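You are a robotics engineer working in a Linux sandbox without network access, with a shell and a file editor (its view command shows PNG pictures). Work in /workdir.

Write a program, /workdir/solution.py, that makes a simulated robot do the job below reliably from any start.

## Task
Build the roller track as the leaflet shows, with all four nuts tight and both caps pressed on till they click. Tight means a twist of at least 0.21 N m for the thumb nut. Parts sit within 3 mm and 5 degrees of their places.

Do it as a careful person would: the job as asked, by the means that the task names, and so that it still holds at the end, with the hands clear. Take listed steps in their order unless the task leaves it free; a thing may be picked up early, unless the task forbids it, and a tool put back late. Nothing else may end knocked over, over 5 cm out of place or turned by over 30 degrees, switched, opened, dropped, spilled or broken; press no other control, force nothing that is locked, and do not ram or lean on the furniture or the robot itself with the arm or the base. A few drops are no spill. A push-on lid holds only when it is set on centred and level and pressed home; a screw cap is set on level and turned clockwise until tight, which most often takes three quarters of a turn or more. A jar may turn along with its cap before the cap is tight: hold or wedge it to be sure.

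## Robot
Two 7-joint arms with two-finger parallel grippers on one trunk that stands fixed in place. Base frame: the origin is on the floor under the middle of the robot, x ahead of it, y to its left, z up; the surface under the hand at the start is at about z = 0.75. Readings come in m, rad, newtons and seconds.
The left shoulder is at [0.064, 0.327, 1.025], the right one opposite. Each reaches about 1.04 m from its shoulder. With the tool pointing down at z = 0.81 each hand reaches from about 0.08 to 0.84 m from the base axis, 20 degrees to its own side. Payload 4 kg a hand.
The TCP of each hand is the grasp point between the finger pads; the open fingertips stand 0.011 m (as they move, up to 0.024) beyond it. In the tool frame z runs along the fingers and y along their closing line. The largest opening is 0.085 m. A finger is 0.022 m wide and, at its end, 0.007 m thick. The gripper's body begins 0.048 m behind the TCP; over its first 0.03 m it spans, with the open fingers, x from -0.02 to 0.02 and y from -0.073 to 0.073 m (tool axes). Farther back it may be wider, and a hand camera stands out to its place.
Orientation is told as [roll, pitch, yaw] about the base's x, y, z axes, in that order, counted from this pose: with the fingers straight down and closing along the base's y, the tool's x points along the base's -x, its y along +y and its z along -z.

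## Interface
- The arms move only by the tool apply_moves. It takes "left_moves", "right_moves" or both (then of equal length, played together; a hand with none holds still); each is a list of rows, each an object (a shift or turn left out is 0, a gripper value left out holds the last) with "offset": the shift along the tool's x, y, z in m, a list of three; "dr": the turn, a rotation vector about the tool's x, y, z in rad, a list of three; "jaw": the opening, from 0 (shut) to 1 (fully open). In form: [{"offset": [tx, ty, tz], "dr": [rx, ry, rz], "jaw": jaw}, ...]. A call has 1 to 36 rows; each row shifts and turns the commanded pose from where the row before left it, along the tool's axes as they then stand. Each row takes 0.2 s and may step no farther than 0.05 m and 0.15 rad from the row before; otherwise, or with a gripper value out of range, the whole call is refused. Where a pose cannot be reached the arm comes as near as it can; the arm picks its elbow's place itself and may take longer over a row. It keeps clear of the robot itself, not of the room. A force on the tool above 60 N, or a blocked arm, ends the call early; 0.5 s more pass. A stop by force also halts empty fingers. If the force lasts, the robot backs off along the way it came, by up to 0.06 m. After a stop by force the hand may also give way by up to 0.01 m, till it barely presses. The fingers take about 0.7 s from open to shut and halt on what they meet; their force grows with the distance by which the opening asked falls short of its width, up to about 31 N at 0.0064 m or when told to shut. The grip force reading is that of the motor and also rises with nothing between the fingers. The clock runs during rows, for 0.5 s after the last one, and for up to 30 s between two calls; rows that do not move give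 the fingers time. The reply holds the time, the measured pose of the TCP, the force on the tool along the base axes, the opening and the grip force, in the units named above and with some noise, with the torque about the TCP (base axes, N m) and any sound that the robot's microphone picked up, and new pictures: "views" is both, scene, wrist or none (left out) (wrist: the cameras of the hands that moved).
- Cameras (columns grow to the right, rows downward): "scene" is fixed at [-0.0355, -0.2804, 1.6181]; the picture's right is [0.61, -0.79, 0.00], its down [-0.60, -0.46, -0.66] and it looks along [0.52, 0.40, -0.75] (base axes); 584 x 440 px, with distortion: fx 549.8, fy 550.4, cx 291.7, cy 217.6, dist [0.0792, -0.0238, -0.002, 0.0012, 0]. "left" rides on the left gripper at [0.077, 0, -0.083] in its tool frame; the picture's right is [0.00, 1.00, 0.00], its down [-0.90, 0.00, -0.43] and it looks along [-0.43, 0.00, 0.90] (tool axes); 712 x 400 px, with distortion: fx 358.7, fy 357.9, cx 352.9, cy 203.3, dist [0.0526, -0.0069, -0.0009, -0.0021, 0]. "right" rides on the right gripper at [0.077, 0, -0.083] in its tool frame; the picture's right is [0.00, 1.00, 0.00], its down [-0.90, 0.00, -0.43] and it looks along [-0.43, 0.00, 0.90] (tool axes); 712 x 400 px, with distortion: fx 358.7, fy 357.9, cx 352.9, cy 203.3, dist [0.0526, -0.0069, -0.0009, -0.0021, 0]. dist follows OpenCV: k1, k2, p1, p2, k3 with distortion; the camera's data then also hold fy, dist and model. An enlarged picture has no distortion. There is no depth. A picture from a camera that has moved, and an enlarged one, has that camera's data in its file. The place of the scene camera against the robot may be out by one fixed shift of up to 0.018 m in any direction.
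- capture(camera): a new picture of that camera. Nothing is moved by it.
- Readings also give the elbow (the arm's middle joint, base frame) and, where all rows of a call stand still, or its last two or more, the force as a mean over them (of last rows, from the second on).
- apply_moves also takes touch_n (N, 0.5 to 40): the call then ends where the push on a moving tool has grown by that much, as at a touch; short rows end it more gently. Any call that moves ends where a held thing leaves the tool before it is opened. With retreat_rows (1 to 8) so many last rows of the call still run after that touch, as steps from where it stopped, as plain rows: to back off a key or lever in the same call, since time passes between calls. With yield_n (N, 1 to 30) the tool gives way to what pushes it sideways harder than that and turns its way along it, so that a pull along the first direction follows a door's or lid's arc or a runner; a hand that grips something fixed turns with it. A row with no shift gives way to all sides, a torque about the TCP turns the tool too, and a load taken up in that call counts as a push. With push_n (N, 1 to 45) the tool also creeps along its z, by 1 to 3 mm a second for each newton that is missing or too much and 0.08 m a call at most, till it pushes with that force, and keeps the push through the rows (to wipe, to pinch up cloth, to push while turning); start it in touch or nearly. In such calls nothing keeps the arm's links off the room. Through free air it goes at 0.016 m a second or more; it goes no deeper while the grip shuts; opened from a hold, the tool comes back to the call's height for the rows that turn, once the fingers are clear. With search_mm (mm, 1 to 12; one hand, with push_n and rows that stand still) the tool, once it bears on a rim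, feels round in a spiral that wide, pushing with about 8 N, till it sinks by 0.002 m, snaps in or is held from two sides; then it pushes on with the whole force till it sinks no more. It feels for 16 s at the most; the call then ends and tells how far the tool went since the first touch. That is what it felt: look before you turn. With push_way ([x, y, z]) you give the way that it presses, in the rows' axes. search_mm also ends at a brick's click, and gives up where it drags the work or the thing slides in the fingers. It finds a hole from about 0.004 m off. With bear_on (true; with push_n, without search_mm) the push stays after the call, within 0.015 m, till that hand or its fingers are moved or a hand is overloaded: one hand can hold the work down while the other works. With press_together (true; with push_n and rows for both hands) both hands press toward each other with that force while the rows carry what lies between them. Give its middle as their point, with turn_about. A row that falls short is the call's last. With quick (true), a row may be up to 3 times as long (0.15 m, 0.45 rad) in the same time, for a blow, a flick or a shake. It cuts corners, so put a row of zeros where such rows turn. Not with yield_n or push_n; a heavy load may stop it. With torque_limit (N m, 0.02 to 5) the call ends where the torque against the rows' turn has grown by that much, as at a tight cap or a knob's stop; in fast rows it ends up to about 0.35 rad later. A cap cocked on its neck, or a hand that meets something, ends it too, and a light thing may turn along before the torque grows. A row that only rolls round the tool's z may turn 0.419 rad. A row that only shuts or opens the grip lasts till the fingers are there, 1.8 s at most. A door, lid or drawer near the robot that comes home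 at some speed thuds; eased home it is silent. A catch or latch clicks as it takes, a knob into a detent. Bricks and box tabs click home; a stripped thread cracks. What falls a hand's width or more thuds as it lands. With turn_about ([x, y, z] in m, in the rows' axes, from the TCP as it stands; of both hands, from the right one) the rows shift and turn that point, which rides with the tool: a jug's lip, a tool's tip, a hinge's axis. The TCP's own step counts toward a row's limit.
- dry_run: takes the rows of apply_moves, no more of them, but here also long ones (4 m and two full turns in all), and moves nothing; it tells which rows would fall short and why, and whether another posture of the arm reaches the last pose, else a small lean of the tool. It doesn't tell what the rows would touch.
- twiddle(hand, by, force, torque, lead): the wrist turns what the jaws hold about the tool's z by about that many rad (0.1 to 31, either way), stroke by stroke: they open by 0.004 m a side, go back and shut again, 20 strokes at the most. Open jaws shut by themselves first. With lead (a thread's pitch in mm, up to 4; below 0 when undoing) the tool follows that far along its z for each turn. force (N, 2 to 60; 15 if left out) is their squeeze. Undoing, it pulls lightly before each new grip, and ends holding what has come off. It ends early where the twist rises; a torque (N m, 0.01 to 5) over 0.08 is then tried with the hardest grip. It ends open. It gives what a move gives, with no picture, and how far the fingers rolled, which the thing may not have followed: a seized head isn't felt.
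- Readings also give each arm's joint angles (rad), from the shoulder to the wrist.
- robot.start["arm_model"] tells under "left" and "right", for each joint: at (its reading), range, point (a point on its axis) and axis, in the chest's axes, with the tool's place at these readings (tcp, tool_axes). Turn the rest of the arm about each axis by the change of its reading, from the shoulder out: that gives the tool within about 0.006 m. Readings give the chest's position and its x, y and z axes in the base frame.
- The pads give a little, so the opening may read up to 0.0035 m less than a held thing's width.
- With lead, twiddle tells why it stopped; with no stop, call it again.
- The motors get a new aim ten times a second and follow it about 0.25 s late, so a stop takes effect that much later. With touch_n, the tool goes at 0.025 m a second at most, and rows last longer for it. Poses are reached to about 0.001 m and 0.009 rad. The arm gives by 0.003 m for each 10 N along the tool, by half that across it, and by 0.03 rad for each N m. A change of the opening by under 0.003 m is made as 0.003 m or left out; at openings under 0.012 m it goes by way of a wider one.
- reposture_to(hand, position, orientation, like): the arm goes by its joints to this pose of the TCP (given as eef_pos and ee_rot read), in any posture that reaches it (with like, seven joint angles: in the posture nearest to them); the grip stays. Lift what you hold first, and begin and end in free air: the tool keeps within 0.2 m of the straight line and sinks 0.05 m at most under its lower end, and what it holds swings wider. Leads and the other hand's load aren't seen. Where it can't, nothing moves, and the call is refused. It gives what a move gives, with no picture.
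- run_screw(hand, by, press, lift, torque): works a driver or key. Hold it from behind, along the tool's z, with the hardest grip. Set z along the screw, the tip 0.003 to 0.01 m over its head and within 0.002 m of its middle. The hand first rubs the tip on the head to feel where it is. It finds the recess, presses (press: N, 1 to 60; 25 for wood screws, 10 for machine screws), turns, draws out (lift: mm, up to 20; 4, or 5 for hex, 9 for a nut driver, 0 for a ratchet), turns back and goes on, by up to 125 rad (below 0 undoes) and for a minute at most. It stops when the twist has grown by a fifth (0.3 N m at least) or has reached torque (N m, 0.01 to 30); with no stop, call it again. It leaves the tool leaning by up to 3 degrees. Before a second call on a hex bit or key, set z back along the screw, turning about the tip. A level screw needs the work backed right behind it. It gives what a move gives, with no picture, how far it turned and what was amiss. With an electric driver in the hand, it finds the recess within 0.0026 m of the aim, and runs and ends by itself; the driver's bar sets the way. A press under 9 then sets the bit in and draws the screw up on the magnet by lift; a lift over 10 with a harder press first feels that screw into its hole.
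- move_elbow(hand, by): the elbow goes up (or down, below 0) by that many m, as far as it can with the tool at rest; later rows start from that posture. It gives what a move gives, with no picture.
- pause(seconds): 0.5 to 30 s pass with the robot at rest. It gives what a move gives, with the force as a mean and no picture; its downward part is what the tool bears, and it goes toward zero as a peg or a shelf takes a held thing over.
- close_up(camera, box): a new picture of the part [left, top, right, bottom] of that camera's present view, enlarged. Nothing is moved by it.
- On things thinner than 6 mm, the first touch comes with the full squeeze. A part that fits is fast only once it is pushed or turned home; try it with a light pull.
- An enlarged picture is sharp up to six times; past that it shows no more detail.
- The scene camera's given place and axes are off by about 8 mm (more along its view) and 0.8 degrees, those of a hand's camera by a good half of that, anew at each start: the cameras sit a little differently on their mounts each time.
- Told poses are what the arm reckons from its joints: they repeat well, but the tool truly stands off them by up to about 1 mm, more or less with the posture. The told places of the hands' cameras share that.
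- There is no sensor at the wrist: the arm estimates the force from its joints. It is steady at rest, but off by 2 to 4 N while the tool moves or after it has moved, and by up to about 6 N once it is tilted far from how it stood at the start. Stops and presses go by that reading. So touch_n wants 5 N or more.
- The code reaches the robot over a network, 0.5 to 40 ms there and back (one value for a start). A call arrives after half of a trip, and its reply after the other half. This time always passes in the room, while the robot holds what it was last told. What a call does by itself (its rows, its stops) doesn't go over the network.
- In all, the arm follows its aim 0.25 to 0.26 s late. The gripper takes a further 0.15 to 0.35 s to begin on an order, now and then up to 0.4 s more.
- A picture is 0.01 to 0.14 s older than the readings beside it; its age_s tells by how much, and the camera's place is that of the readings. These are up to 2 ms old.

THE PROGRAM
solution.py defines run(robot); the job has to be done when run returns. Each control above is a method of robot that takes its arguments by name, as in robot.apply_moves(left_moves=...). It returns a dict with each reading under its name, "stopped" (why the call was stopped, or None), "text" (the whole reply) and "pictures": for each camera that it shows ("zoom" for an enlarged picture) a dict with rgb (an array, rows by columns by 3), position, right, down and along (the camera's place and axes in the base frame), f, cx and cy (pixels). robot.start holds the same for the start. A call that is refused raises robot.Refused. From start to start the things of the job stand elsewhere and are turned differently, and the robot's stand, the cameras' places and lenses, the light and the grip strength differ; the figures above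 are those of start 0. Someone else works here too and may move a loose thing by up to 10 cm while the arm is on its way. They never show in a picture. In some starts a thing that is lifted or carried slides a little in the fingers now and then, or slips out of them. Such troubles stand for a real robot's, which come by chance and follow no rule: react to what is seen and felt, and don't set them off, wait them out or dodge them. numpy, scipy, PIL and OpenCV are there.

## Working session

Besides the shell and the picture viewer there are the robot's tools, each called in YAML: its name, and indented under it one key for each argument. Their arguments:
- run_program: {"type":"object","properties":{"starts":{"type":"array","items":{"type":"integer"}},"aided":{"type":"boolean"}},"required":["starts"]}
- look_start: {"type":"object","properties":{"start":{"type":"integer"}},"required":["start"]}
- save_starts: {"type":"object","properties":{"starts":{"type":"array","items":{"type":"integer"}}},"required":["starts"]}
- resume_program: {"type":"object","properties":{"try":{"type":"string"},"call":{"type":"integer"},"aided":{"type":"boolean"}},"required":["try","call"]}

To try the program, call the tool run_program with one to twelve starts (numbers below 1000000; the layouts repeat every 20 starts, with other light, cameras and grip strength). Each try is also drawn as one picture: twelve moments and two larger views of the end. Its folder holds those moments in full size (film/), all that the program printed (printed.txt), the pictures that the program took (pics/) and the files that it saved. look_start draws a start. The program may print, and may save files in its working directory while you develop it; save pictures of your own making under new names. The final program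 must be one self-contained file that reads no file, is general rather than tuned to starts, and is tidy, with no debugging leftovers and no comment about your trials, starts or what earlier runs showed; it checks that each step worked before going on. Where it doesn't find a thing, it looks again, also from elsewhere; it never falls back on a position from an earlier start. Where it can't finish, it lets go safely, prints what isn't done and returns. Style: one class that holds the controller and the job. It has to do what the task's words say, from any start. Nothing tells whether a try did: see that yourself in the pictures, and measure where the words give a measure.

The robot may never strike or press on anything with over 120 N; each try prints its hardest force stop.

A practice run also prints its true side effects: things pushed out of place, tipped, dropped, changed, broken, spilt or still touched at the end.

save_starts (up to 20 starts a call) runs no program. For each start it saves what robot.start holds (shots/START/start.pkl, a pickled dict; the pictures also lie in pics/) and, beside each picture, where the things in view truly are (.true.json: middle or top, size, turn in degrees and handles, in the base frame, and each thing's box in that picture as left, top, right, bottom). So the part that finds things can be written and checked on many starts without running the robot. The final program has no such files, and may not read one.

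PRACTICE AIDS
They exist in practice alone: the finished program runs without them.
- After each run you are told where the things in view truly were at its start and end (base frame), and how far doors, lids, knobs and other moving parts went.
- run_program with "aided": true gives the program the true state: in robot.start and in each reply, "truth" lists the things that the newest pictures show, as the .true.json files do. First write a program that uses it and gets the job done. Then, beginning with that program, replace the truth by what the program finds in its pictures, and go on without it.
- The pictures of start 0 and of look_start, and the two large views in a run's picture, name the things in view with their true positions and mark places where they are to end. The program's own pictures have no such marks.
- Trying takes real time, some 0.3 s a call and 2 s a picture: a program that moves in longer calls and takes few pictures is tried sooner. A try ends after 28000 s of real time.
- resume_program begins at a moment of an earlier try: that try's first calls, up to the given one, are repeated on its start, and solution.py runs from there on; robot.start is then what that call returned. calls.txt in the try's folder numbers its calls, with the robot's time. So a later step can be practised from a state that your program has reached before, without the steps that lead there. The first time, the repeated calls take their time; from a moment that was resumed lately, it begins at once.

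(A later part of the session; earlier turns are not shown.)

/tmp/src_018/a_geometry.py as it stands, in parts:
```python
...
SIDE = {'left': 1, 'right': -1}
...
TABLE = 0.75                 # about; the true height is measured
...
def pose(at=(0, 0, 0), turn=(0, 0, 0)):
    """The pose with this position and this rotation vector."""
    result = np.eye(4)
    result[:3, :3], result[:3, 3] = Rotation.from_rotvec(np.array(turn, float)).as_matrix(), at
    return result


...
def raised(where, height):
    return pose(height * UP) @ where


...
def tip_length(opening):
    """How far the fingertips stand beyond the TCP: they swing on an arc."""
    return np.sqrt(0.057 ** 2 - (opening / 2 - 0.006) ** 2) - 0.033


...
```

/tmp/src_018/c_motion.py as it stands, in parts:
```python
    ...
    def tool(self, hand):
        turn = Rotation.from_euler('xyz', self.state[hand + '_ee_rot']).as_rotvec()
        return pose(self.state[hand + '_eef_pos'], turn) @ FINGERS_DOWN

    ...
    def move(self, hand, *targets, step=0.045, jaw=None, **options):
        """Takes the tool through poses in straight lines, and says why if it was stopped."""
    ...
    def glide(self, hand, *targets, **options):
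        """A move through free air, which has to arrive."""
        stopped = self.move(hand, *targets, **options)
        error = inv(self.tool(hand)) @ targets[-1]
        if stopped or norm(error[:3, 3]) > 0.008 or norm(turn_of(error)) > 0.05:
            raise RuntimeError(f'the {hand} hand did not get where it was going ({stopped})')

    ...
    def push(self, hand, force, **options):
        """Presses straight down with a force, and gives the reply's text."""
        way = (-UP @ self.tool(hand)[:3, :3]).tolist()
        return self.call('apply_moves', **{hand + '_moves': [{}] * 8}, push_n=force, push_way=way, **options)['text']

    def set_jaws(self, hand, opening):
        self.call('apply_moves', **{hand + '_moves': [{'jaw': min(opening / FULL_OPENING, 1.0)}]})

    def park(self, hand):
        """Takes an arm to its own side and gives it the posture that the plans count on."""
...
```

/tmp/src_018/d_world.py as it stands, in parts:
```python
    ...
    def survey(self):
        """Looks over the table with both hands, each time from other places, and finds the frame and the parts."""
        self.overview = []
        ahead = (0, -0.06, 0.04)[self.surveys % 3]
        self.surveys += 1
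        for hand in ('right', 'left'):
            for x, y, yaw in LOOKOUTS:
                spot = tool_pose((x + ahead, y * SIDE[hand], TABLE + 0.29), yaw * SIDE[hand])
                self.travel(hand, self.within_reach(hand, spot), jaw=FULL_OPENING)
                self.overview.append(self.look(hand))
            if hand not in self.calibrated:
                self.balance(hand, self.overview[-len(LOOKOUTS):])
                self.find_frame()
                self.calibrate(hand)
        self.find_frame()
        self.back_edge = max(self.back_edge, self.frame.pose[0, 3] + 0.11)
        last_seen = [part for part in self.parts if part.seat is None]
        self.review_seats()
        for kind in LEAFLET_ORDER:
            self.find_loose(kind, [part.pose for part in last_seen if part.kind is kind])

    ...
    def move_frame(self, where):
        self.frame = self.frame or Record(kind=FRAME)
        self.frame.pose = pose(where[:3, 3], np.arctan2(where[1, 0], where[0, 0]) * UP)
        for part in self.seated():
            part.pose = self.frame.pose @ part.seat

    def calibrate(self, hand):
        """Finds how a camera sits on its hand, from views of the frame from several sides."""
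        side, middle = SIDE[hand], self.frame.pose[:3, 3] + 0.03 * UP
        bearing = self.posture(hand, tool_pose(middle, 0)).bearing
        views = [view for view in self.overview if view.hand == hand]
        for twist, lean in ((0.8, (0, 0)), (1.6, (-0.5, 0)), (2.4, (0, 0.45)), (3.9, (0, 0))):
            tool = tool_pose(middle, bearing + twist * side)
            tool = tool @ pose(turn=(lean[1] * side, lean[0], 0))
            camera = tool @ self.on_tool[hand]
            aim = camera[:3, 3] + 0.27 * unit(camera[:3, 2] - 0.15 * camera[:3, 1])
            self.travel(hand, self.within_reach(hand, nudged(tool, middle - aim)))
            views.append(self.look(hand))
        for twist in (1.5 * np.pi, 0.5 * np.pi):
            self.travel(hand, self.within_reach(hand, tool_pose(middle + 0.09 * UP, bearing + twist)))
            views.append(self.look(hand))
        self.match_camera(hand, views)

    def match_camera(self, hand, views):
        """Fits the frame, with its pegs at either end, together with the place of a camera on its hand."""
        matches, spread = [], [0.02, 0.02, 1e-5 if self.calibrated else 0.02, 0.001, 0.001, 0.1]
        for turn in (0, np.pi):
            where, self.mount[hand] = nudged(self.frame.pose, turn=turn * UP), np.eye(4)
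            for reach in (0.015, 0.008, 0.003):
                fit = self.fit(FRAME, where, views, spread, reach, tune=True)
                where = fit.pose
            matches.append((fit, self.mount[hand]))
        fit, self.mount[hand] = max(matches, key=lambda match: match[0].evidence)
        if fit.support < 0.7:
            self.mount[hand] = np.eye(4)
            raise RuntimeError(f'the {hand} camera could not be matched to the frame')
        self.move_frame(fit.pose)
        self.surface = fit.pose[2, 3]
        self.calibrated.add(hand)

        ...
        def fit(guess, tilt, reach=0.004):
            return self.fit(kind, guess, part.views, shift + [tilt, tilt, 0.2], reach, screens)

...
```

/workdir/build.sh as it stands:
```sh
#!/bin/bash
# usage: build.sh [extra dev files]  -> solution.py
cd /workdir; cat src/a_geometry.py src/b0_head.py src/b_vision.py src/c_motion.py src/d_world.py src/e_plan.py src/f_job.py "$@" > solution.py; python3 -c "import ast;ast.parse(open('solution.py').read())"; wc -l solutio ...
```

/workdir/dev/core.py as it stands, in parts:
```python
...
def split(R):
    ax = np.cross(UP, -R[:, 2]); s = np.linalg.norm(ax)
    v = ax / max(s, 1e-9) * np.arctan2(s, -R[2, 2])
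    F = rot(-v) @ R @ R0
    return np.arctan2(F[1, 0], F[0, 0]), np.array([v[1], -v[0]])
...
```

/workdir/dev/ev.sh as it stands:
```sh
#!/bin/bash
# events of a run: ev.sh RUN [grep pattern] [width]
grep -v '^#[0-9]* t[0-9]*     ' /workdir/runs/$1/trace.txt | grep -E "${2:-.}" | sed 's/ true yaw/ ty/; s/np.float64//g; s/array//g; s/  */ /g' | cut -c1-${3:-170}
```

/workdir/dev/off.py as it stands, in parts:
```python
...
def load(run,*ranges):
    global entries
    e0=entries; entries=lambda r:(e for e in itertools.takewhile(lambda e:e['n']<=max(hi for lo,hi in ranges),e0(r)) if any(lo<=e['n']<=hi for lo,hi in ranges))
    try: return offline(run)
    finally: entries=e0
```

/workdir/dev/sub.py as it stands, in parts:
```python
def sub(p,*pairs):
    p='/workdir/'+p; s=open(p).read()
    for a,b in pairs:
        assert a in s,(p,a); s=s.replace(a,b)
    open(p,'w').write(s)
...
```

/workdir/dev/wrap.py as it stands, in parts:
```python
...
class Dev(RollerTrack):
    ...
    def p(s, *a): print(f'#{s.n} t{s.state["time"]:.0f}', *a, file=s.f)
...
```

```bash
cd /workdir; python3 - <<'E'
exec(open('/workdir/dev/sub.py').read())
sub('src/d_world.py',
("""        self.surveys += 1
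        for hand in ('right', 'left'):
""","""        self.surveys += 1
        for hand in SIDE:
            self.park(hand)
        for hand in ('right', 'left'):
"""),
("self.frame.pose = pose(where[:3, 3], np.arctan2","self.frame.pose = pose((*where[:2, 3], self.surface), np.arctan2"),
("""        self.match_camera(hand, views)

""",'''        if not self.calibrated:
            self.feel_surface(hand)
        self.match_camera(hand, views)

    def feel_surface(self, hand):
        """Finds the height of the surface by touching it, straight below the hand, with the closed fingertips."""
        start = self.tool(hand)
        on_table = raised(start, TABLE + tip_length(0) - start[2, 3])
        self.set_jaws(hand, 0)
        self.glide(hand, raised(on_table, 0.035))
        self.move(hand, raised(on_table, -0.015), step=0.005, touch_n=7)
        self.push(hand, 8)
        height = self.tool(hand)[2, 3] - tip_length(0)
        self.glide(hand, start, step=0.03)
        if abs(height - TABLE) > 0.02:
            raise RuntimeError('the surface inside the frame could not be felt')
        self.surface = height
        self.move_frame(self.frame.pose)

'''),
("matches, spread = [], [0.02, 0.02, 1e-5 if self.calibrated else 0.02, 0.001, 0.001, 0.1]","matches, spread = [], [0.02, 0.02, 1e-5, 0.001, 0.001, 0.1]"),
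("if fit.support < 0.7:","if fit.support < 0.6:"),
("        self.surface = fit.pose[2, 3]\n",""))
E
grep -n "parked" src/*.py; sed -n '/def park/,/parked.add/p' src/c_motion.py; python3 - <<'E'
import pickle,numpy as np
for s in range(20):
    st=pickle.load(open(f'/workdir/shots/{s}/start.pkl','rb')); print(s,np.round(st['right_eef_pos'],2),np.round(st['right_joint angles'],1),np.round(st['left_eef_pos'],2),np.round(st['left_joint angles'],1))
E
```

```text
src/a_geometry.py:31:ELBOW_UP = [-1.0, 0.4, -0.5, 1.6, 0.2, 1.3, 1.8]    # joint angles that a parked arm keeps near
src/b0_head.py:23:        self.parked = set()
src/c_motion.py:65:        self.parked.discard(hand)
src/c_motion.py:112:        if hand in self.parked:
src/c_motion.py:119:        self.parked.add(hand)
src/e_plan.py:51:                extra = 0.15 * (hand in self.parked) + (room < 0.01) + (shift != 0) * (0.8 + 10 * abs(shift))
src/f_job.py:14:            if looks and plan.hand not in self.parked and norm(error[:3, 3]) < 0.012 and norm(turn_of(error)) < 0.3:
src/f_job.py:178:                                    + 0.1 * (hand in self.parked) for hand in SIDE})[:2]
src/f_job.py:297:            for hand in SIDE.keys() - self.parked:
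    def park(self, hand):
        """Takes an arm to its own side and gives it the posture that the plans count on."""
        if hand in self.parked:
            return
        now = self.tool(hand)
        if now[2, 3] < self.ceiling() + 0.06:
            self.move(hand, self.within_reach(hand, raised(now, self.ceiling() + 0.07 - now[2, 3])))
        self.call('reposture_to', hand=hand, position=[0.34, 0.48 * SIDE[hand], TABLE + 0.28],
                  orientation=[0, 0, QUARTER * SIDE[hand]], like=ELBOW_UP)
        self.parked.add(hand)
0 [ 0.45 -0.09  1.09] [ 0.3  0.4 -0.4  1.3  0.1  1.5  2.5] [0.48 0.35 1.02] [ 2.2 -0.7  1.6  1.6  0.7  1.5  2.5]
1 [ 0.49 -0.23  1.03] [-0.4  0.5 -0.9  1.5  0.4  1.4  2.5] [0.43 0.17 1.07] [-0.2  0.3 -0.8  1.5  0.2  1.4  2.5]
2 [ 0.42 -0.19  1.08] [-0.3  0.3 -0.8  1.5  0.2  1.4  2.6] [0.45 0.09 1.07] [ 0.3  0.4 -0.4  1.3  0.2  1.4  2.5]
3 [ 0.51 -0.2   1.01] [-0.2  0.5 -0.8  1.4  0.4  1.3  2.5] [0.41 0.2  1.08] [-0.2  0.2 -0.7  1.6  0.1  1.4  2.7]
4 [ 0.48 -0.26  1.02] [-0.6  0.6 -1.2  1.6  0.6  1.4  2.4] [0.44 0.14 1.06] [-0.1  0.4 -0.8  1.5  0.3  1.4  2.4]
5 [ 0.44 -0.12  1.07] [ 0.1  0.3 -0.5  1.4  0.2  1.4  2.5] [0.46 0.29 1.1 ] [ 2.4 -0.7  1.4  1.5  0.7  1.8  2.3]
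6 [ 0.41 -0.21  1.1 ] [-0.6  0.3 -1.3  1.5  0.3  1.5  2.5] [0.5  0.2  1.03] [-0.1  0.5 -0.6  1.4  0.3  1.4  2.6]
7 [ 0.42 -0.2   1.09] [-0.5  0.4 -1.2  1.5  0.4  1.5  2.4] [0.44 0.13 1.1 ] [ 0.1  0.3 -0.5  1.3  0.2  1.5  2.5]
8 [ 0.43 -0.16  1.07] [-0.1  0.3 -0.7  1.5  0.2  1.4  2.5] [0.41 0.2  1.1 ] [ 0.   0.2 -0.4  1.5  0.1  1.5  2.7]
9 [ 0.44 -0.14  1.11] [ 0.1  0.3 -0.6  1.3  0.2  1.6  2.5] [0.4  0.22 1.09] [-0.7  0.5 -1.5  1.5  0.5  1.6  2.3]
10 [ 0.44 -0.13  1.11] [ 0.1  0.3 -0.6  1.3  0.2  1.5  2.5] [0.45 0.31 1.09] [ 0.9  0.3  1.1  1.5 -0.2  1.5 -2.9]
11 [ 0.51 -0.44  1.06] [ 0.4  0.5  1.1  1.4 -0.4  1.5 -2.5] [0.54 0.05 1.08] [ 0.4  0.6 -0.3  0.9  0.2  1.6  2.5]
12 [ 0.4  -0.22  1.11] [-0.7  0.3 -1.3  1.5  0.3  1.5  2.5] [0.45 0.09 1.09] [ 0.3  0.4 -0.4  1.3  0.1  1.5  2.5]
13 [ 0.42 -0.18  1.06] [-0.2  0.3 -0.8  1.5  0.2  1.4  2.5] [0.43 0.16 1.07] [-0.3  0.4 -1.1  1.5  0.4  1.4  2.4]
14 [ 0.44 -0.12  1.1 ] [ 0.1  0.3 -0.5  1.3  0.2  1.5  2.5] [0.45 0.3  1.04] [-0.8  0.7 -1.5  1.6  0.7  1.5  2.4]
15 [ 0.5  -0.22  1.06] [-0.4  0.6 -1.1  1.4  0.5  1.5  2.5] [0.51 0.2  1.05] [-0.1  0.5 -0.6  1.4  0.3  1.4  2.6]
16 [ 0.48 -0.25  1.07] [-0.5  0.5 -1.2  1.4  0.5  1.5  2.5] [0.44 0.14 1.09] [ 0.1  0.3 -0.5  1.4  0.1  1.5  2.5]
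17 [ 0.41 -0.22  1.1 ] [-0.6  0.3 -1.3  1.5  0.3  1.5  2.5] [0.43 0.17 1.09] [-0.1  0.3 -0.6  1.5  0.2  1.5  2.6]
18 [ 0.5  -0.21  1.02] [-0.3  0.5 -0.9  1.4  0.4  1.4  2.5] [0.47 0.27 1.02] [-0.3  0.3 -0.6  1.6  0.2  1.3  2.8]
19 [ 0.44 -0.15  1.09] [-0.   0.3 -0.7  1.4  0.2  1.5  2.5] [0.51 0.19 1.05] [-0.2  0.5 -0.8  1.3  0.4  1.5  2.5]
```

save_starts:
  starts: [1000,1010,1011,1020,1030,1031,1040,1050,1051,1065,1070,1071,1085,1090,1091,1105,1111,1114,1131,1134]

```text
shots/1000: start.pkl, pics/000_scene.true.json, pics/000_right.true.json, pics/000_left.true.json
shots/1010: start.pkl, pics/000_scene.true.json, pics/000_right.true.json, pics/000_left.true.json
shots/1011: start.pkl, pics/000_scene.true.json, pics/000_right.true.json, pics/000_left.true.json
shots/1020: start.pkl, pics/000_scene.true.json, pics/000_right.true.json, pics/000_left.true.json
shots/1030: start.pkl, pics/000_scene.true.json, pics/000_right.true.json, pics/000_left.true.json
shots/1031: start.pkl, pics/000_scene.true.json, pics/000_right.true.json, pics/000_left.true.json
shots/1040: start.pkl, pics/000_scene.true.json, pics/000_right.true.json, pics/000_left.true.json
shots/1050: start.pkl, pics/000_scene.true.json, pics/000_right.true.json, pics/000_left.true.json
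shots/1051: start.pkl, pics/000_scene.true.json, pics/000_right.true.json, pics/000_left.true.json
shots/1065: start.pkl, pics/000_scene.true.json, pics/000_right.true.json, pics/000_left.true.json
shots/1070: start.pkl, pics/000_scene.true.json, pics/000_right.true.json, pics/000_left.true.json
shots/1071: start.pkl, pics/000_scene.true.json, pics/000_right.true.json, pics/000_left.true.json
shots/1085: start.pkl, pics/000_scene.true.json, pics/000_right.true.json, pics/000_left.true.json
shots/1090: start.pkl, pics/000_scene.true.json, pics/000_right.true.json, pics/000_left.true.json
shots/1091: start.pkl, pics/000_scene.true.json, pics/000_right.true.json, pics/000_left.true.json
shots/1105: start.pkl, pics/000_scene.true.json, pics/000_right.true.json, pics/000_left.true.json
shots/1111: start.pkl, pics/000_scene.true.json, pics/000_right.true.json, pics/000_left.true.json
shots/1114: start.pkl, pics/000_scene.true.json, pics/000_right.true.json, pics/000_left.true.json
shots/1131: start.pkl, pics/000_scene.true.json, pics/000_right.true.json, pics/000_left.true.json
shots/1134: start.pkl, pics/000_scene.true.json, pics/000_right.true.json, pics/000_left.true.json
```

```bash
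cd /workdir; for f in runs/01[0-8]_start*/trace.txt; do echo $(basename $(dirname $f)) $(head -2 $f | grep -o 'q \[[^]]*\]'); done | awk '{print}' | sed 's/  */ /g' | python3 -c "
import sys,re
for l in sys.stdin:
    q=[[float(x) for x in m.split()] for m in re.findall(r'\[([^]]*)\]',l)]
    if len(q)==2 and (abs(q[0][0]+1)>.3 or abs(q[1][0])>.9 or q[1][2]>.3): print(l.strip())"
```

```text
010_start19 q [-0.2 0.5 -0.8 1.3 0.4 1.5 2.5] q [-0.2 0.5 -0.8 1.3 0.4 1.5 2.6]
010_start3 q [-0.2 0.5 -0.8 1.4 0.4 1.3 2.5] q [-0.2 0.5 -0.8 1.4 0.3 1.4 2.6]
010_start8 q [ 0. 0.2 -0.4 1.5 0.1 1.5 2.7] q [ 0. 0.2 -0.4 1.4 0.1 1.6 2.7]
016_start80 q [-0.9 0.1 -0.5 1.8 0. 1.2 2. ] q [ 0.3 0.2 0.4 1.7 -0.1 1.3 1.6]
017_start80 q [-1. 0.1 -0.6 1.8 0. 1.2 2. ] q [ 0.3 0.2 0.4 1.7 -0.1 1.3 1.6]
018_start111 q [-1. 0.1 -0.5 1.8 0. 1.2 2. ] q [ 2.2 -0.3 1.9 1.7 0.3 1.3 1.2]
```

```bash
cd /workdir; python3 - <<'E'
import pickle,numpy as np,glob
for s in sorted(int(p.split('/')[-1]) for p in glob.glob('/workdir/shots/1???')):
    st=pickle.load(open(f'/workdir/shots/{s}/start.pkl','rb')); print(s,np.round(st['right_eef_pos'],2),np.round(st['right_joint angles'],1),np.round(st['left_eef_pos'],2),np.round(st['left_joint angles'],1))
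E
```

```text
1000 [ 0.53 -0.1   1.02] [ 0.1  0.6 -0.6  1.2  0.3  1.4  2.5] [0.48 0.26 1.04] [-0.1  0.3 -0.4  1.5  0.1  1.3  2.9]
1010 [ 0.45 -0.09  1.03] [ 0.2  0.4 -0.5  1.4  0.2  1.3  2.4] [0.55 0.4  1.04] [ 0.3  0.5  0.8  1.3 -0.4  1.5 -2.7]
1011 [ 0.46 -0.28  1.06] [-0.7  0.4 -1.2  1.5  0.4  1.4  2.6] [0.54 0.05 1.1 ] [ 0.4  0.6 -0.3  0.8  0.2  1.7  2.5]
1020 [ 0.44 -0.13  1.11] [ 0.1  0.3 -0.6  1.3  0.2  1.5  2.5] [0.46 0.29 1.03] [-0.2  0.3 -0.4  1.6  0.1  1.3  2.9]
1030 [ 0.44 -0.12  1.11] [ 0.1  0.3 -0.5  1.3  0.2  1.6  2.5] [0.46 0.28 1.05] [-0.2  0.3 -0.4  1.6  0.1  1.3  2.9]
1031 [ 0.45 -0.3   1.03] [-0.8  0.6 -1.4  1.6  0.6  1.4  2.5] [0.45 0.09 1.1 ] [ 0.3  0.4 -0.4  1.3  0.1  1.5  2.5]
1040 [ 0.44 -0.15  1.11] [ 0.1  0.3 -0.6  1.3  0.2  1.5  2.5] [0.45 0.31 1.06] [-0.8  0.7 -1.6  1.6  0.7  1.6  2.4]
1050 [ 0.52 -0.17  1.03] [-0.1  0.5 -0.7  1.3  0.3  1.4  2.5] [0.48 0.25 1.06] [-0.1  0.3 -0.5  1.4  0.1  1.4  2.8]
1051 [ 0.41 -0.35  1.11] [ 2.  -0.6  1.3  1.6  0.6  1.7  2.5] [0.37 0.03 1.02] [ 0.7  0.3 -0.1  1.6  0.   1.3  2.3]
1065 [ 0.43 -0.15  1.07] [-0.1  0.3 -0.7  1.5  0.2  1.4  2.5] [0.41 0.21 1.11] [-0.1  0.2 -0.6  1.5  0.1  1.5  2.7]
1070 [ 0.45 -0.11  1.06] [ 0.1  0.4 -0.6  1.4  0.2  1.4  2.4] [0.46 0.3  1.06] [ 2.3 -0.7  1.5  1.6  0.7  1.6  2.3]
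1071 [ 0.52 -0.39  1.04] [ 0.5  0.5  1.1  1.4 -0.5  1.5 -2.6] [0.45 0.09 1.03] [ 0.2  0.4 -0.5  1.4  0.2  1.3  2.4]
1085 [ 0.44 -0.12  1.07] [ 0.1  0.4 -0.6  1.4  0.2  1.5  2.5] [0.42 0.18 1.11] [-0.1  0.3 -0.7  1.4  0.2  1.5  2.6]
1090 [ 0.43 -0.16  1.11] [ 0.   0.3 -0.6  1.4  0.2  1.5  2.6] [0.46 0.28 1.1 ] [-0.6  0.4 -1.1  1.4  0.3  1.6  2.7]
1091 [ 0.42 -0.35  1.08] [ 2.  -0.6  1.3  1.7  0.6  1.6  2.5] [0.45 0.11 1.08] [ 0.2  0.4 -0.4  1.4  0.2  1.5  2.5]
1105 [ 0.51 -0.19  1.03] [-0.2  0.5 -0.8  1.4  0.4  1.4  2.5] [0.49 0.24 1.06] [-0.3  0.4 -0.7  1.4  0.3  1.4  2.7]
1111 [ 0.43 -0.34  1.09] [ 2.1 -0.7  1.3  1.6  0.7  1.7  2.4] [0.45 0.1  1.04] [ 0.2  0.4 -0.5  1.4  0.2  1.4  2.4]
1114 [ 0.44 -0.12  1.06] [ 0.   0.4 -0.6  1.4  0.2  1.4  2.4] [0.41 0.21 1.11] [-0.1  0.2 -0.6  1.5  0.1  1.5  2.7]
1131 [ 0.46 -0.29  1.1 ] [-0.7  0.5 -1.4  1.4  0.5  1.6  2.6] [0.54 0.08 1.01] [ 0.2  0.6 -0.5  1.1  0.3  1.4  2.4]
1134 [ 0.44 -0.13  1.08] [ 0.   0.4 -0.7  1.4  0.2  1.5  2.5] [0.43 0.33 1.06] [ 2.1 -0.7  1.3  1.7  0.7  1.6  2.3]
```

```bash
cd /workdir; cat > dev/only_survey.py <<'E'

class Dev(Dev):
    def build(s): pass
E
./build.sh dev/wrap.py dev/only_survey.py
```

```text
1410 solution.py
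```

run_program:
  starts: [1051,1071,1010,1065]
  aided: true

```text
start 1051: the program ran to its end; ended at 135 s after 63 calls; force stops 0; side effects: none; picture: runs/020_start1051/film.png
truly, at the start (base frame, m): track frame middle [0.51, -0.075, 0.797], turned -90.0 degrees; steel roller middle [0.32, 0.225, 0.774], turned 0.0 degrees; steel roller middle [0.374, 0.225, 0.774], turned 0.0 degrees; steel roller middle [0.428, 0.225, 0.774], turned 0.0 degrees; steel roller middle [0.482, 0.225, 0.774], turned 0.0 degrees; steel roller middle [0.536, 0.225, 0.774], turned 0.0 degrees; steel roller middle [0.59, 0.225, 0.774], turned 0.0 degrees; guide rail middle [0.37, -0.07, 0.765], turned -90.0 degrees; guide rail middle [0.318, -0.07, 0.765], turned -90.0 degrees; end stop middle [0.471, -0.313, 0.773], turned -99.0 degrees; thumb nut middle [0.321, -0.304, 0.766], turned 45.0 degrees; thumb nut middle [0.441, -0.469, 0.766], turned 101.0 degrees; peg cap middle [0.509, -0.373, 0.766], turned -142.0 degrees; thumb nut middle [0.379, -0.25, 0.766], turned -46.0 degrees; thumb nut middle [0.63, -0.486, 0.758], turned -145.0 degrees; peg cap middle [0.358, -0.417, 0.766], turned 149.0 degrees
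truly, at the end (base frame, m): track frame middle [0.51, -0.075, 0.797], turned -90.0 degrees; steel roller middle [0.32, 0.225, 0.774], turned 0.0 degrees; steel roller middle [0.374, 0.225, 0.774], turned 0.0 degrees; steel roller middle [0.428, 0.225, 0.774], turned 0.0 degrees; steel roller middle [0.482, 0.225, 0.774], turned 0.0 degrees; steel roller middle [0.536, 0.225, 0.774], turned 0.0 degrees; steel roller middle [0.59, 0.225, 0.774], turned 0.0 degrees; guide rail middle [0.37, -0.07, 0.765], turned -90.0 degrees; guide rail middle [0.318, -0.07, 0.765], turned -90.0 degrees; end stop middle [0.471, -0.313, 0.773], turned -99.0 degrees; thumb nut middle [0.321, -0.304, 0.766], turned 45.0 degrees; thumb nut middle [0.441, -0.469, 0.766], turned 101.0 degrees; peg cap middle [0.509, -0.373, 0.766], turned -142.0 degrees; thumb nut middle [0.379, -0.25, 0.766], turned -46.0 degrees; thumb nut middle [0.63, -0.486, 0.758], turned -145.0 degrees; peg cap middle [0.358, -0.417, 0.766], turned 149.0 degrees
Not done: 6 of 6 rollers.
Not done: 2 of 2 guide rails.
Not done: 4 of 4 thumb nuts.
Not done: 1 of 1 end stops.
Not done: 2 of 2 caps.
sim 134.8 real 203 calls 63

start 1071: the program ran to its end; ended at 138 s after 63 calls; force stops 0; side effects: none; picture: runs/020_start1071/film.png
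truly, at the start (base frame, m): track frame middle [0.51, -0.075, 0.797], turned -90.0 degrees; steel roller middle [0.32, 0.225, 0.774], turned 0.0 degrees; steel roller middle [0.374, 0.225, 0.774], turned 0.0 degrees; steel roller middle [0.428, 0.225, 0.774], turned 0.0 degrees; steel roller middle [0.482, 0.225, 0.774], turned 0.0 degrees; steel roller middle [0.536, 0.225, 0.774], turned 0.0 degrees; steel roller middle [0.59, 0.225, 0.774], turned 0.0 degrees; guide rail middle [0.37, -0.07, 0.765], turned -90.0 degrees; guide rail middle [0.318, -0.07, 0.765], turned -90.0 degrees; end stop middle [0.471, -0.313, 0.773], turned -99.0 degrees; thumb nut middle [0.321, -0.304, 0.766], turned 45.0 degrees; thumb nut middle [0.441, -0.469, 0.766], turned 101.0 degrees; peg cap middle [0.509, -0.373, 0.766], turned -142.0 degrees; thumb nut middle [0.379, -0.25, 0.766], turned -46.0 degrees; thumb nut middle [0.63, -0.486, 0.758], turned -145.0 degrees; peg cap middle [0.358, -0.417, 0.766], turned 149.0 degrees
truly, at the end (base frame, m): track frame middle [0.51, -0.075, 0.797], turned -90.0 degrees; steel roller middle [0.32, 0.225, 0.774], turned 0.0 degrees; steel roller middle [0.428, 0.225, 0.774], turned 0.0 degrees; steel roller middle [0.482, 0.225, 0.774], turned 0.0 degrees; steel roller middle [0.536, 0.225, 0.774], turned 0.0 degrees; steel roller middle [0.59, 0.225, 0.774], turned 0.0 degrees; guide rail middle [0.37, -0.07, 0.765], turned -90.0 degrees; guide rail middle [0.318, -0.07, 0.765], turned -90.0 degrees; end stop middle [0.471, -0.313, 0.773], turned -99.0 degrees; thumb nut middle [0.321, -0.304, 0.766], turned 45.0 degrees; thumb nut middle [0.441, -0.469, 0.766], turned 101.0 degrees; peg cap middle [0.509, -0.373, 0.766], turned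 -142.0 degrees; thumb nut middle [0.379, -0.25, 0.766], turned -46.0 degrees; thumb nut middle [0.63, -0.486, 0.758], turned -145.0 degrees; peg cap middle [0.358, -0.417, 0.766], turned 149.0 degrees; new tape roll middle [0.605, 0.515, 0.774], turned -90.0 degrees
Not done: 6 of 6 rollers.
Not done: 2 of 2 guide rails.
Not done: 4 of 4 thumb nuts.
Not done: 1 of 1 end stops.
Not done: 2 of 2 caps.
sim 137.5 real 198 calls 63

start 1010: the program ran to its end; ended at 143 s after 63 calls; force stops 0; side effects: none; picture: runs/020_start1010/film.png
truly, at the start (base frame, m): track frame middle [0.56, 0.125, 0.797], turned -90.0 degrees; steel roller middle [0.37, 0.425, 0.774], turned 0.0 degrees; steel roller middle [0.424, 0.425, 0.774], turned 0.0 degrees; steel roller middle [0.478, 0.425, 0.774], turned 0.0 degrees; steel roller middle [0.532, 0.425, 0.774], turned 0.0 degrees; steel roller middle [0.586, 0.425, 0.774], turned 0.0 degrees; steel roller middle [0.64, 0.425, 0.774], turned 0.0 degrees; guide rail middle [0.42, 0.13, 0.765], turned -90.0 degrees; guide rail middle [0.368, 0.13, 0.765], turned -90.0 degrees; end stop middle [0.535, -0.098, 0.773], turned -90.0 degrees; thumb nut middle [0.411, -0.125, 0.766], turned 9.0 degrees; thumb nut middle [0.478, -0.228, 0.766], turned 28.0 degrees; peg cap middle [0.517, -0.16, 0.766], turned 104.0 degrees; thumb nut middle [0.556, -0.141, 0.766], turned -73.0 degrees; thumb nut middle [0.469, -0.289, 0.758], turned 45.0 degrees; peg cap middle [0.655, -0.208, 0.766], turned -101.0 degrees
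truly, at the end (base frame, m): track frame middle [0.56, 0.125, 0.797], turned -90.0 degrees; steel roller middle [0.37, 0.425, 0.774], turned 0.0 degrees; steel roller middle [0.424, 0.425, 0.774], turned 0.0 degrees; steel roller middle [0.478, 0.425, 0.774], turned 0.0 degrees; steel roller middle [0.532, 0.425, 0.774], turned 0.0 degrees; steel roller middle [0.586, 0.425, 0.774], turned 0.0 degrees; steel roller middle [0.64, 0.425, 0.774], turned 0.0 degrees; guide rail middle [0.42, 0.13, 0.765], turned -90.0 degrees; guide rail middle [0.368, 0.13, 0.765], turned -90.0 degrees; end stop middle [0.535, -0.098, 0.773], turned -90.0 degrees; thumb nut middle [0.411, -0.125, 0.766], turned 9.0 degrees; thumb nut middle [0.478, -0.228, 0.766], turned 28.0 degrees; peg cap middle [0.517, -0.16, 0.766], turned 104.0 degrees; thumb nut middle [0.556, -0.141, 0.766], turned -73.0 degrees; thumb nut middle [0.469, -0.289, 0.758], turned 45.0 degrees; marker pen middle [0.655, 0.625, 0.759], turned 7.0 degrees
Not done: 6 of 6 rollers.
Not done: 2 of 2 guide rails.
Not done: 4 of 4 thumb nuts.
Not done: 1 of 1 end stops.
Not done: 2 of 2 caps.
sim 142.9 real 210 calls 63

start 1065: the program ran to its end; ended at 133 s after 63 calls; force stops 0; side effects: none; picture: runs/020_start1065/film.png
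truly, at the start (base frame, m): track frame middle [0.668, 0.078, 0.797], turned -90.0 degrees; steel roller middle [0.479, 0.379, 0.774], turned 0.0 degrees; steel roller middle [0.533, 0.379, 0.774], turned 0.0 degrees; steel roller middle [0.587, 0.378, 0.774], turned 0.0 degrees; steel roller middle [0.641, 0.378, 0.774], turned 0.0 degrees; steel roller middle [0.695, 0.378, 0.774], turned 0.0 degrees; steel roller middle [0.749, 0.378, 0.774], turned 0.0 degrees; guide rail middle [0.528, 0.084, 0.765], turned -90.0 degrees; guide rail middle [0.476, 0.084, 0.765], turned -90.0 degrees; end stop middle [0.793, -0.232, 0.771], turned -145.0 degrees; thumb nut middle [0.705, -0.126, 0.766], turned 81.0 degrees; thumb nut middle [0.566, -0.312, 0.766], turned 12.0 degrees; peg cap middle [0.509, -0.09, 0.766], turned 51.0 degrees; thumb nut middle [0.556, -0.151, 0.766], turned 119.0 degrees; thumb nut middle [0.751, -0.338, 0.758], turned -25.0 degrees; peg cap middle [0.453, -0.191, 0.766], turned 79.0 degrees
truly, at the end (base frame, m): track frame middle [0.668, 0.078, 0.797], turned -90.0 degrees; steel roller middle [0.479, 0.379, 0.774], turned 0.0 degrees; steel roller middle [0.533, 0.379, 0.774], turned 0.0 degrees; steel roller middle [0.587, 0.378, 0.774], turned 0.0 degrees; steel roller middle [0.641, 0.378, 0.774], turned 0.0 degrees; steel roller middle [0.695, 0.378, 0.774], turned 0.0 degrees; steel roller middle [0.749, 0.378, 0.774], turned 0.0 degrees; guide rail middle [0.528, 0.084, 0.765], turned -90.0 degrees; guide rail middle [0.476, 0.084, 0.765], turned -90.0 degrees; end stop middle [0.793, -0.232, 0.771], turned -145.0 degrees; thumb nut middle [0.705, -0.126, 0.766], turned 81.0 degrees; thumb nut middle [0.566, -0.312, 0.766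], turned 12.0 degrees; peg cap middle [0.509, -0.09, 0.766], turned 51.0 degrees; thumb nut middle [0.556, -0.151, 0.766], turned 119.0 degrees; thumb nut middle [0.751, -0.338, 0.758], turned -25.0 degrees; peg cap middle [0.453, -0.191, 0.766], turned 79.0 degrees
Not done: 6 of 6 rollers.
Not done: 2 of 2 guide rails.
Not done: 4 of 4 thumb nuts.
Not done: 1 of 1 end stops.
Not done: 2 of 2 caps.
sim 132.8 real 195 calls 63
```

```bash
cd /workdir; for s in 1051 1071 1010 1065; do echo == $s; head -2 runs/020_start$s/trace.txt | cut -c1-170; dev/ev.sh 020_start$s 'calib|survey|TROUBLE' 250; done; sed -n '/^#29 /,/calib right/p' runs/020_start1065/trace.txt | cut -c1-210
```

```text
== 1051
#1 t5     repos l [0.3399 0.4798 1.0301] [0.   0.   1.57] F [2.1, 2.3, 0.4] Mz -0.07 w 0.0853 q [-1.   0.1 -0.5  1.8  0.   1.2  2. ] 
#2 t13     repos r [ 0.3401 -0.4798  1.0301] [-0.    0.   -1.57] F [-0.8, 1.4, -0.4] Mz 0.23 w 0.0853 q [-1.   0.1 -0.6  1.8  0.   1.2  2. ] 
#33 t54 calib right [3.9 1.2 7. ] [-6.4 -8. -7.1] sup 0.70 frame [ 0.5098 -0.0755 0.7582] z[0. 0. 1.] x[1. 0.001] err [-0.2 -0.5 0.7] ty -90.0 tilt 0
#61 t106 calib left [-2.1 1.8 7.3] [-4.3 -1.3 6.3] sup 0.66 frame [ 0.51 -0.0757 0.7582] z[0. 0. 1.] x[ 1. -0.002] err [-0. -0.7 0.7] ty -90.0 tilt 0
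#61 t106 survey frame [ 0.5099 -0.0755 0.7582] z[0. 0. 1.] x[ 1. -0.] err [-0.1 -0.5 0.7] ty -90.0 tilt 0 [('rolle', [0.74, 0.74, 0.73, 0.73, 0.72, 0.71]), ('guide', [0.91, 0.88]), ('thumb', [0.83, 0.8, 0.8, 0.72]), ('end s', [0.89]), ('cap', [0.74, 
== 1071
#1 t4     repos l [0.3401 0.48   1.0303] [0.   0.   1.57] F [1.2, -0.4, 2.3] Mz 0.13 w 0.0852 q [-1.   0.1 -0.6  1.8  0.   1.2  2. ] 
#2 t18     repos r [ 0.3399 -0.48    1.0301] [-0.    0.   -1.57] F [1.9, 1.1, 0.4] Mz -0.02 w 0.0852 q [-1.   0.1 -0.5  1.8  0.   1.2  2. ] 
#33 t59 calib right [-0.3 1.6 -3.3] [-5.5 0.3 -0.5] sup 0.71 frame [ 0.5087 -0.0752 0.758 ] z[0. 0. 1.] x[1. 0.003] err [-1.3 -0.2 0.5] ty -90.0 tilt 0
#61 t108 calib left [ 1. -4.1 -5.2] [ 6.8 -5.9 9.3] sup 0.59 frame [ 0.5095 -0.0754 0.758 ] z[0. 0. 1.] x[ 1. -0.004] err [-0.5 -0.4 0.5] ty -90.0 tilt 0
#61 t108 survey frame [ 0.5094 -0.0753 0.758 ] z[0. 0. 1.] x[ 1. -0.002] err [-0.6 -0.3 0.5] ty -90.0 tilt 0 [('rolle', [0.71, 0.71, 0.7, 0.7, 0.69, 0.66]), ('guide', [0.89, 0.68]), ('thumb', [0.83, 0.8, 0.79, 0.79]), ('end s', [0.88]), ('cap', [0.72
== 1010
#1 t14     repos l [0.34   0.4804 1.0305] [0.   0.   1.57] F [-0.5, 0.4, 0.5] Mz 0.01 w 0.0852 q [-1.   0.1 -0.5  1.8  0.   1.2  2. ] 
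#2 t18     repos r [ 0.3394 -0.4805  1.03  ] [ 0.    0.   -1.56] F [-0.7, -0.1, 2.5] Mz 0.12 w 0.0852 q [-1.   0.1 -0.5  1.8  0.   1.2  2. ] 
#33 t62 calib right [-0.7 -8. 1.1] [-6.1 1.2 9.2] sup 0.71 frame [0.5594 0.1241 0.7579] z[0. 0. 1.] x[ 1. -0.001] err [-0.6 -0.9 0.4] ty -90.0 tilt 0
#61 t110 calib left [0.9 1.7 2.8] [-9.8 1.7 -1.3] sup 0.70 frame [0.5592 0.1245 0.7579] z[0. 0. 1.] x[ 1. -0.001] err [-0.8 -0.5 0.4] ty -90.0 tilt 0
#61 t110 survey frame [0.5594 0.1244 0.7579] z[0. 0. 1.] x[ 1. -0.001] err [-0.6 -0.6 0.4] ty -90.0 tilt 0 [('rolle', [0.73, 0.71, 0.69, 0.68, 0.67, 0.66]), ('guide', [0.9, 0.88]), ('thumb', [0.82, 0.82, 0.8, 0.79]), ('end s', [0.89]), ('cap', [0.74,
== 1065
#1 t3     repos l [0.3397 0.4801 1.0298] [0.   0.   1.57] F [-0.7, 0.9, 0.6] Mz -0.07 w 0.0853 q [-1.   0.1 -0.6  1.8  0.   1.2  2. ] 
#2 t6     repos r [ 0.3395 -0.4806  1.0302] [-0.    0.   -1.57] F [0.2, 0.3, -2.2] Mz -0.01 w 0.0853 q [-1.   0.1 -0.5  1.8  0.   1.2  2. ] 
#33 t50 calib right [ 4.2 -2. 4.9] [-4.2 0.5 8.4] sup 0.68 frame [0.667 0.0789 0.7585] z[0. 0. 1.] x[ 1. -0.002] err [-1. 0.9 1. ] ty -90.0 tilt 0
#61 t100 calib left [-1. 1.4 -2. ] [-18.2 6.2 -2.1] sup 0.71 frame [0.668 0.0785 0.7585] z[0. 0. 1.] x[ 1. -0.004] err [-0. 0.5 1. ] ty -90.0 tilt 0
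#61 t100 survey frame [0.6678 0.0788 0.7585] z[0. 0. 1.] x[ 1. -0.004] err [-0.2 0.8 1. ] ty -90.0 tilt 0 [('rolle', [0.74, 0.72, 0.72, 0.71, 0.71, 0.7]), ('guide', [0.89, 0.86]), ('thumb', [0.82, 0.82, 0.81, 0.8]), ('end s', [0.89]), ('cap', [0.75, 
#29 t43     apply r [0.6404 0.0619 0.8695] [-0.    0.    2.18] F [0.4, 0.3, -0.6] Mz -0.02 w 0.0 q [ 0.5  1.2 -0.3  0.4  0.2  1.5 -1.6] 
#30 t44     apply r [0.6402 0.0619 0.8085] [0.01 0.   2.17] F [1.1, 0.1, -1.6] Mz 0.06 w 0.0 q [ 0.5  1.2 -0.3  0.5  0.3  1.4 -1.7] 
#31 t46     apply r [0.6399 0.0619 0.7822] [0.   0.   2.17] F [-0.4, 0.1, 1.3] Mz 0.07 w 0.0 q [ 0.5  1.2 -0.3  0.6  0.3  1.3 -1.7] stopped in row 8 (right hand): the force on the tool changed by as much as was
#32 t48     apply r [0.6399 0.0621 0.7822] [-0.    0.    2.17] F [-2.7, -2.1, 7.6] Mz 0.09 w 0.0 q [ 0.5  1.2 -0.3  0.6  0.3  1.3 -1.7] 
#33 t50     apply r [0.6395 0.0617 0.8642] [0.   0.   2.17] F [0.9, 3.3, -1.1] Mz 0.01 w 0.0 q [ 0.5  1.2 -0.3  0.5  0.3  1.5 -1.6] 
#33 t50 calib right [ 4.2 -2.   4.9] [-4.2  0.5  8.4] sup 0.68 frame [0.667  0.0789 0.7585] z[0. 0. 1.] x[ 1.    -0.002] err [-1.   0.9  1. ] true yaw -90.0 tilt 0
```

```bash
cd /workdir; cp -r src /tmp/src_021; rm -f runs/00*/log.pkl runs/01[0-5]*/log.pkl; ./build.sh dev/wrap.py dev/drops.py
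```

```text
1433 solution.py
```

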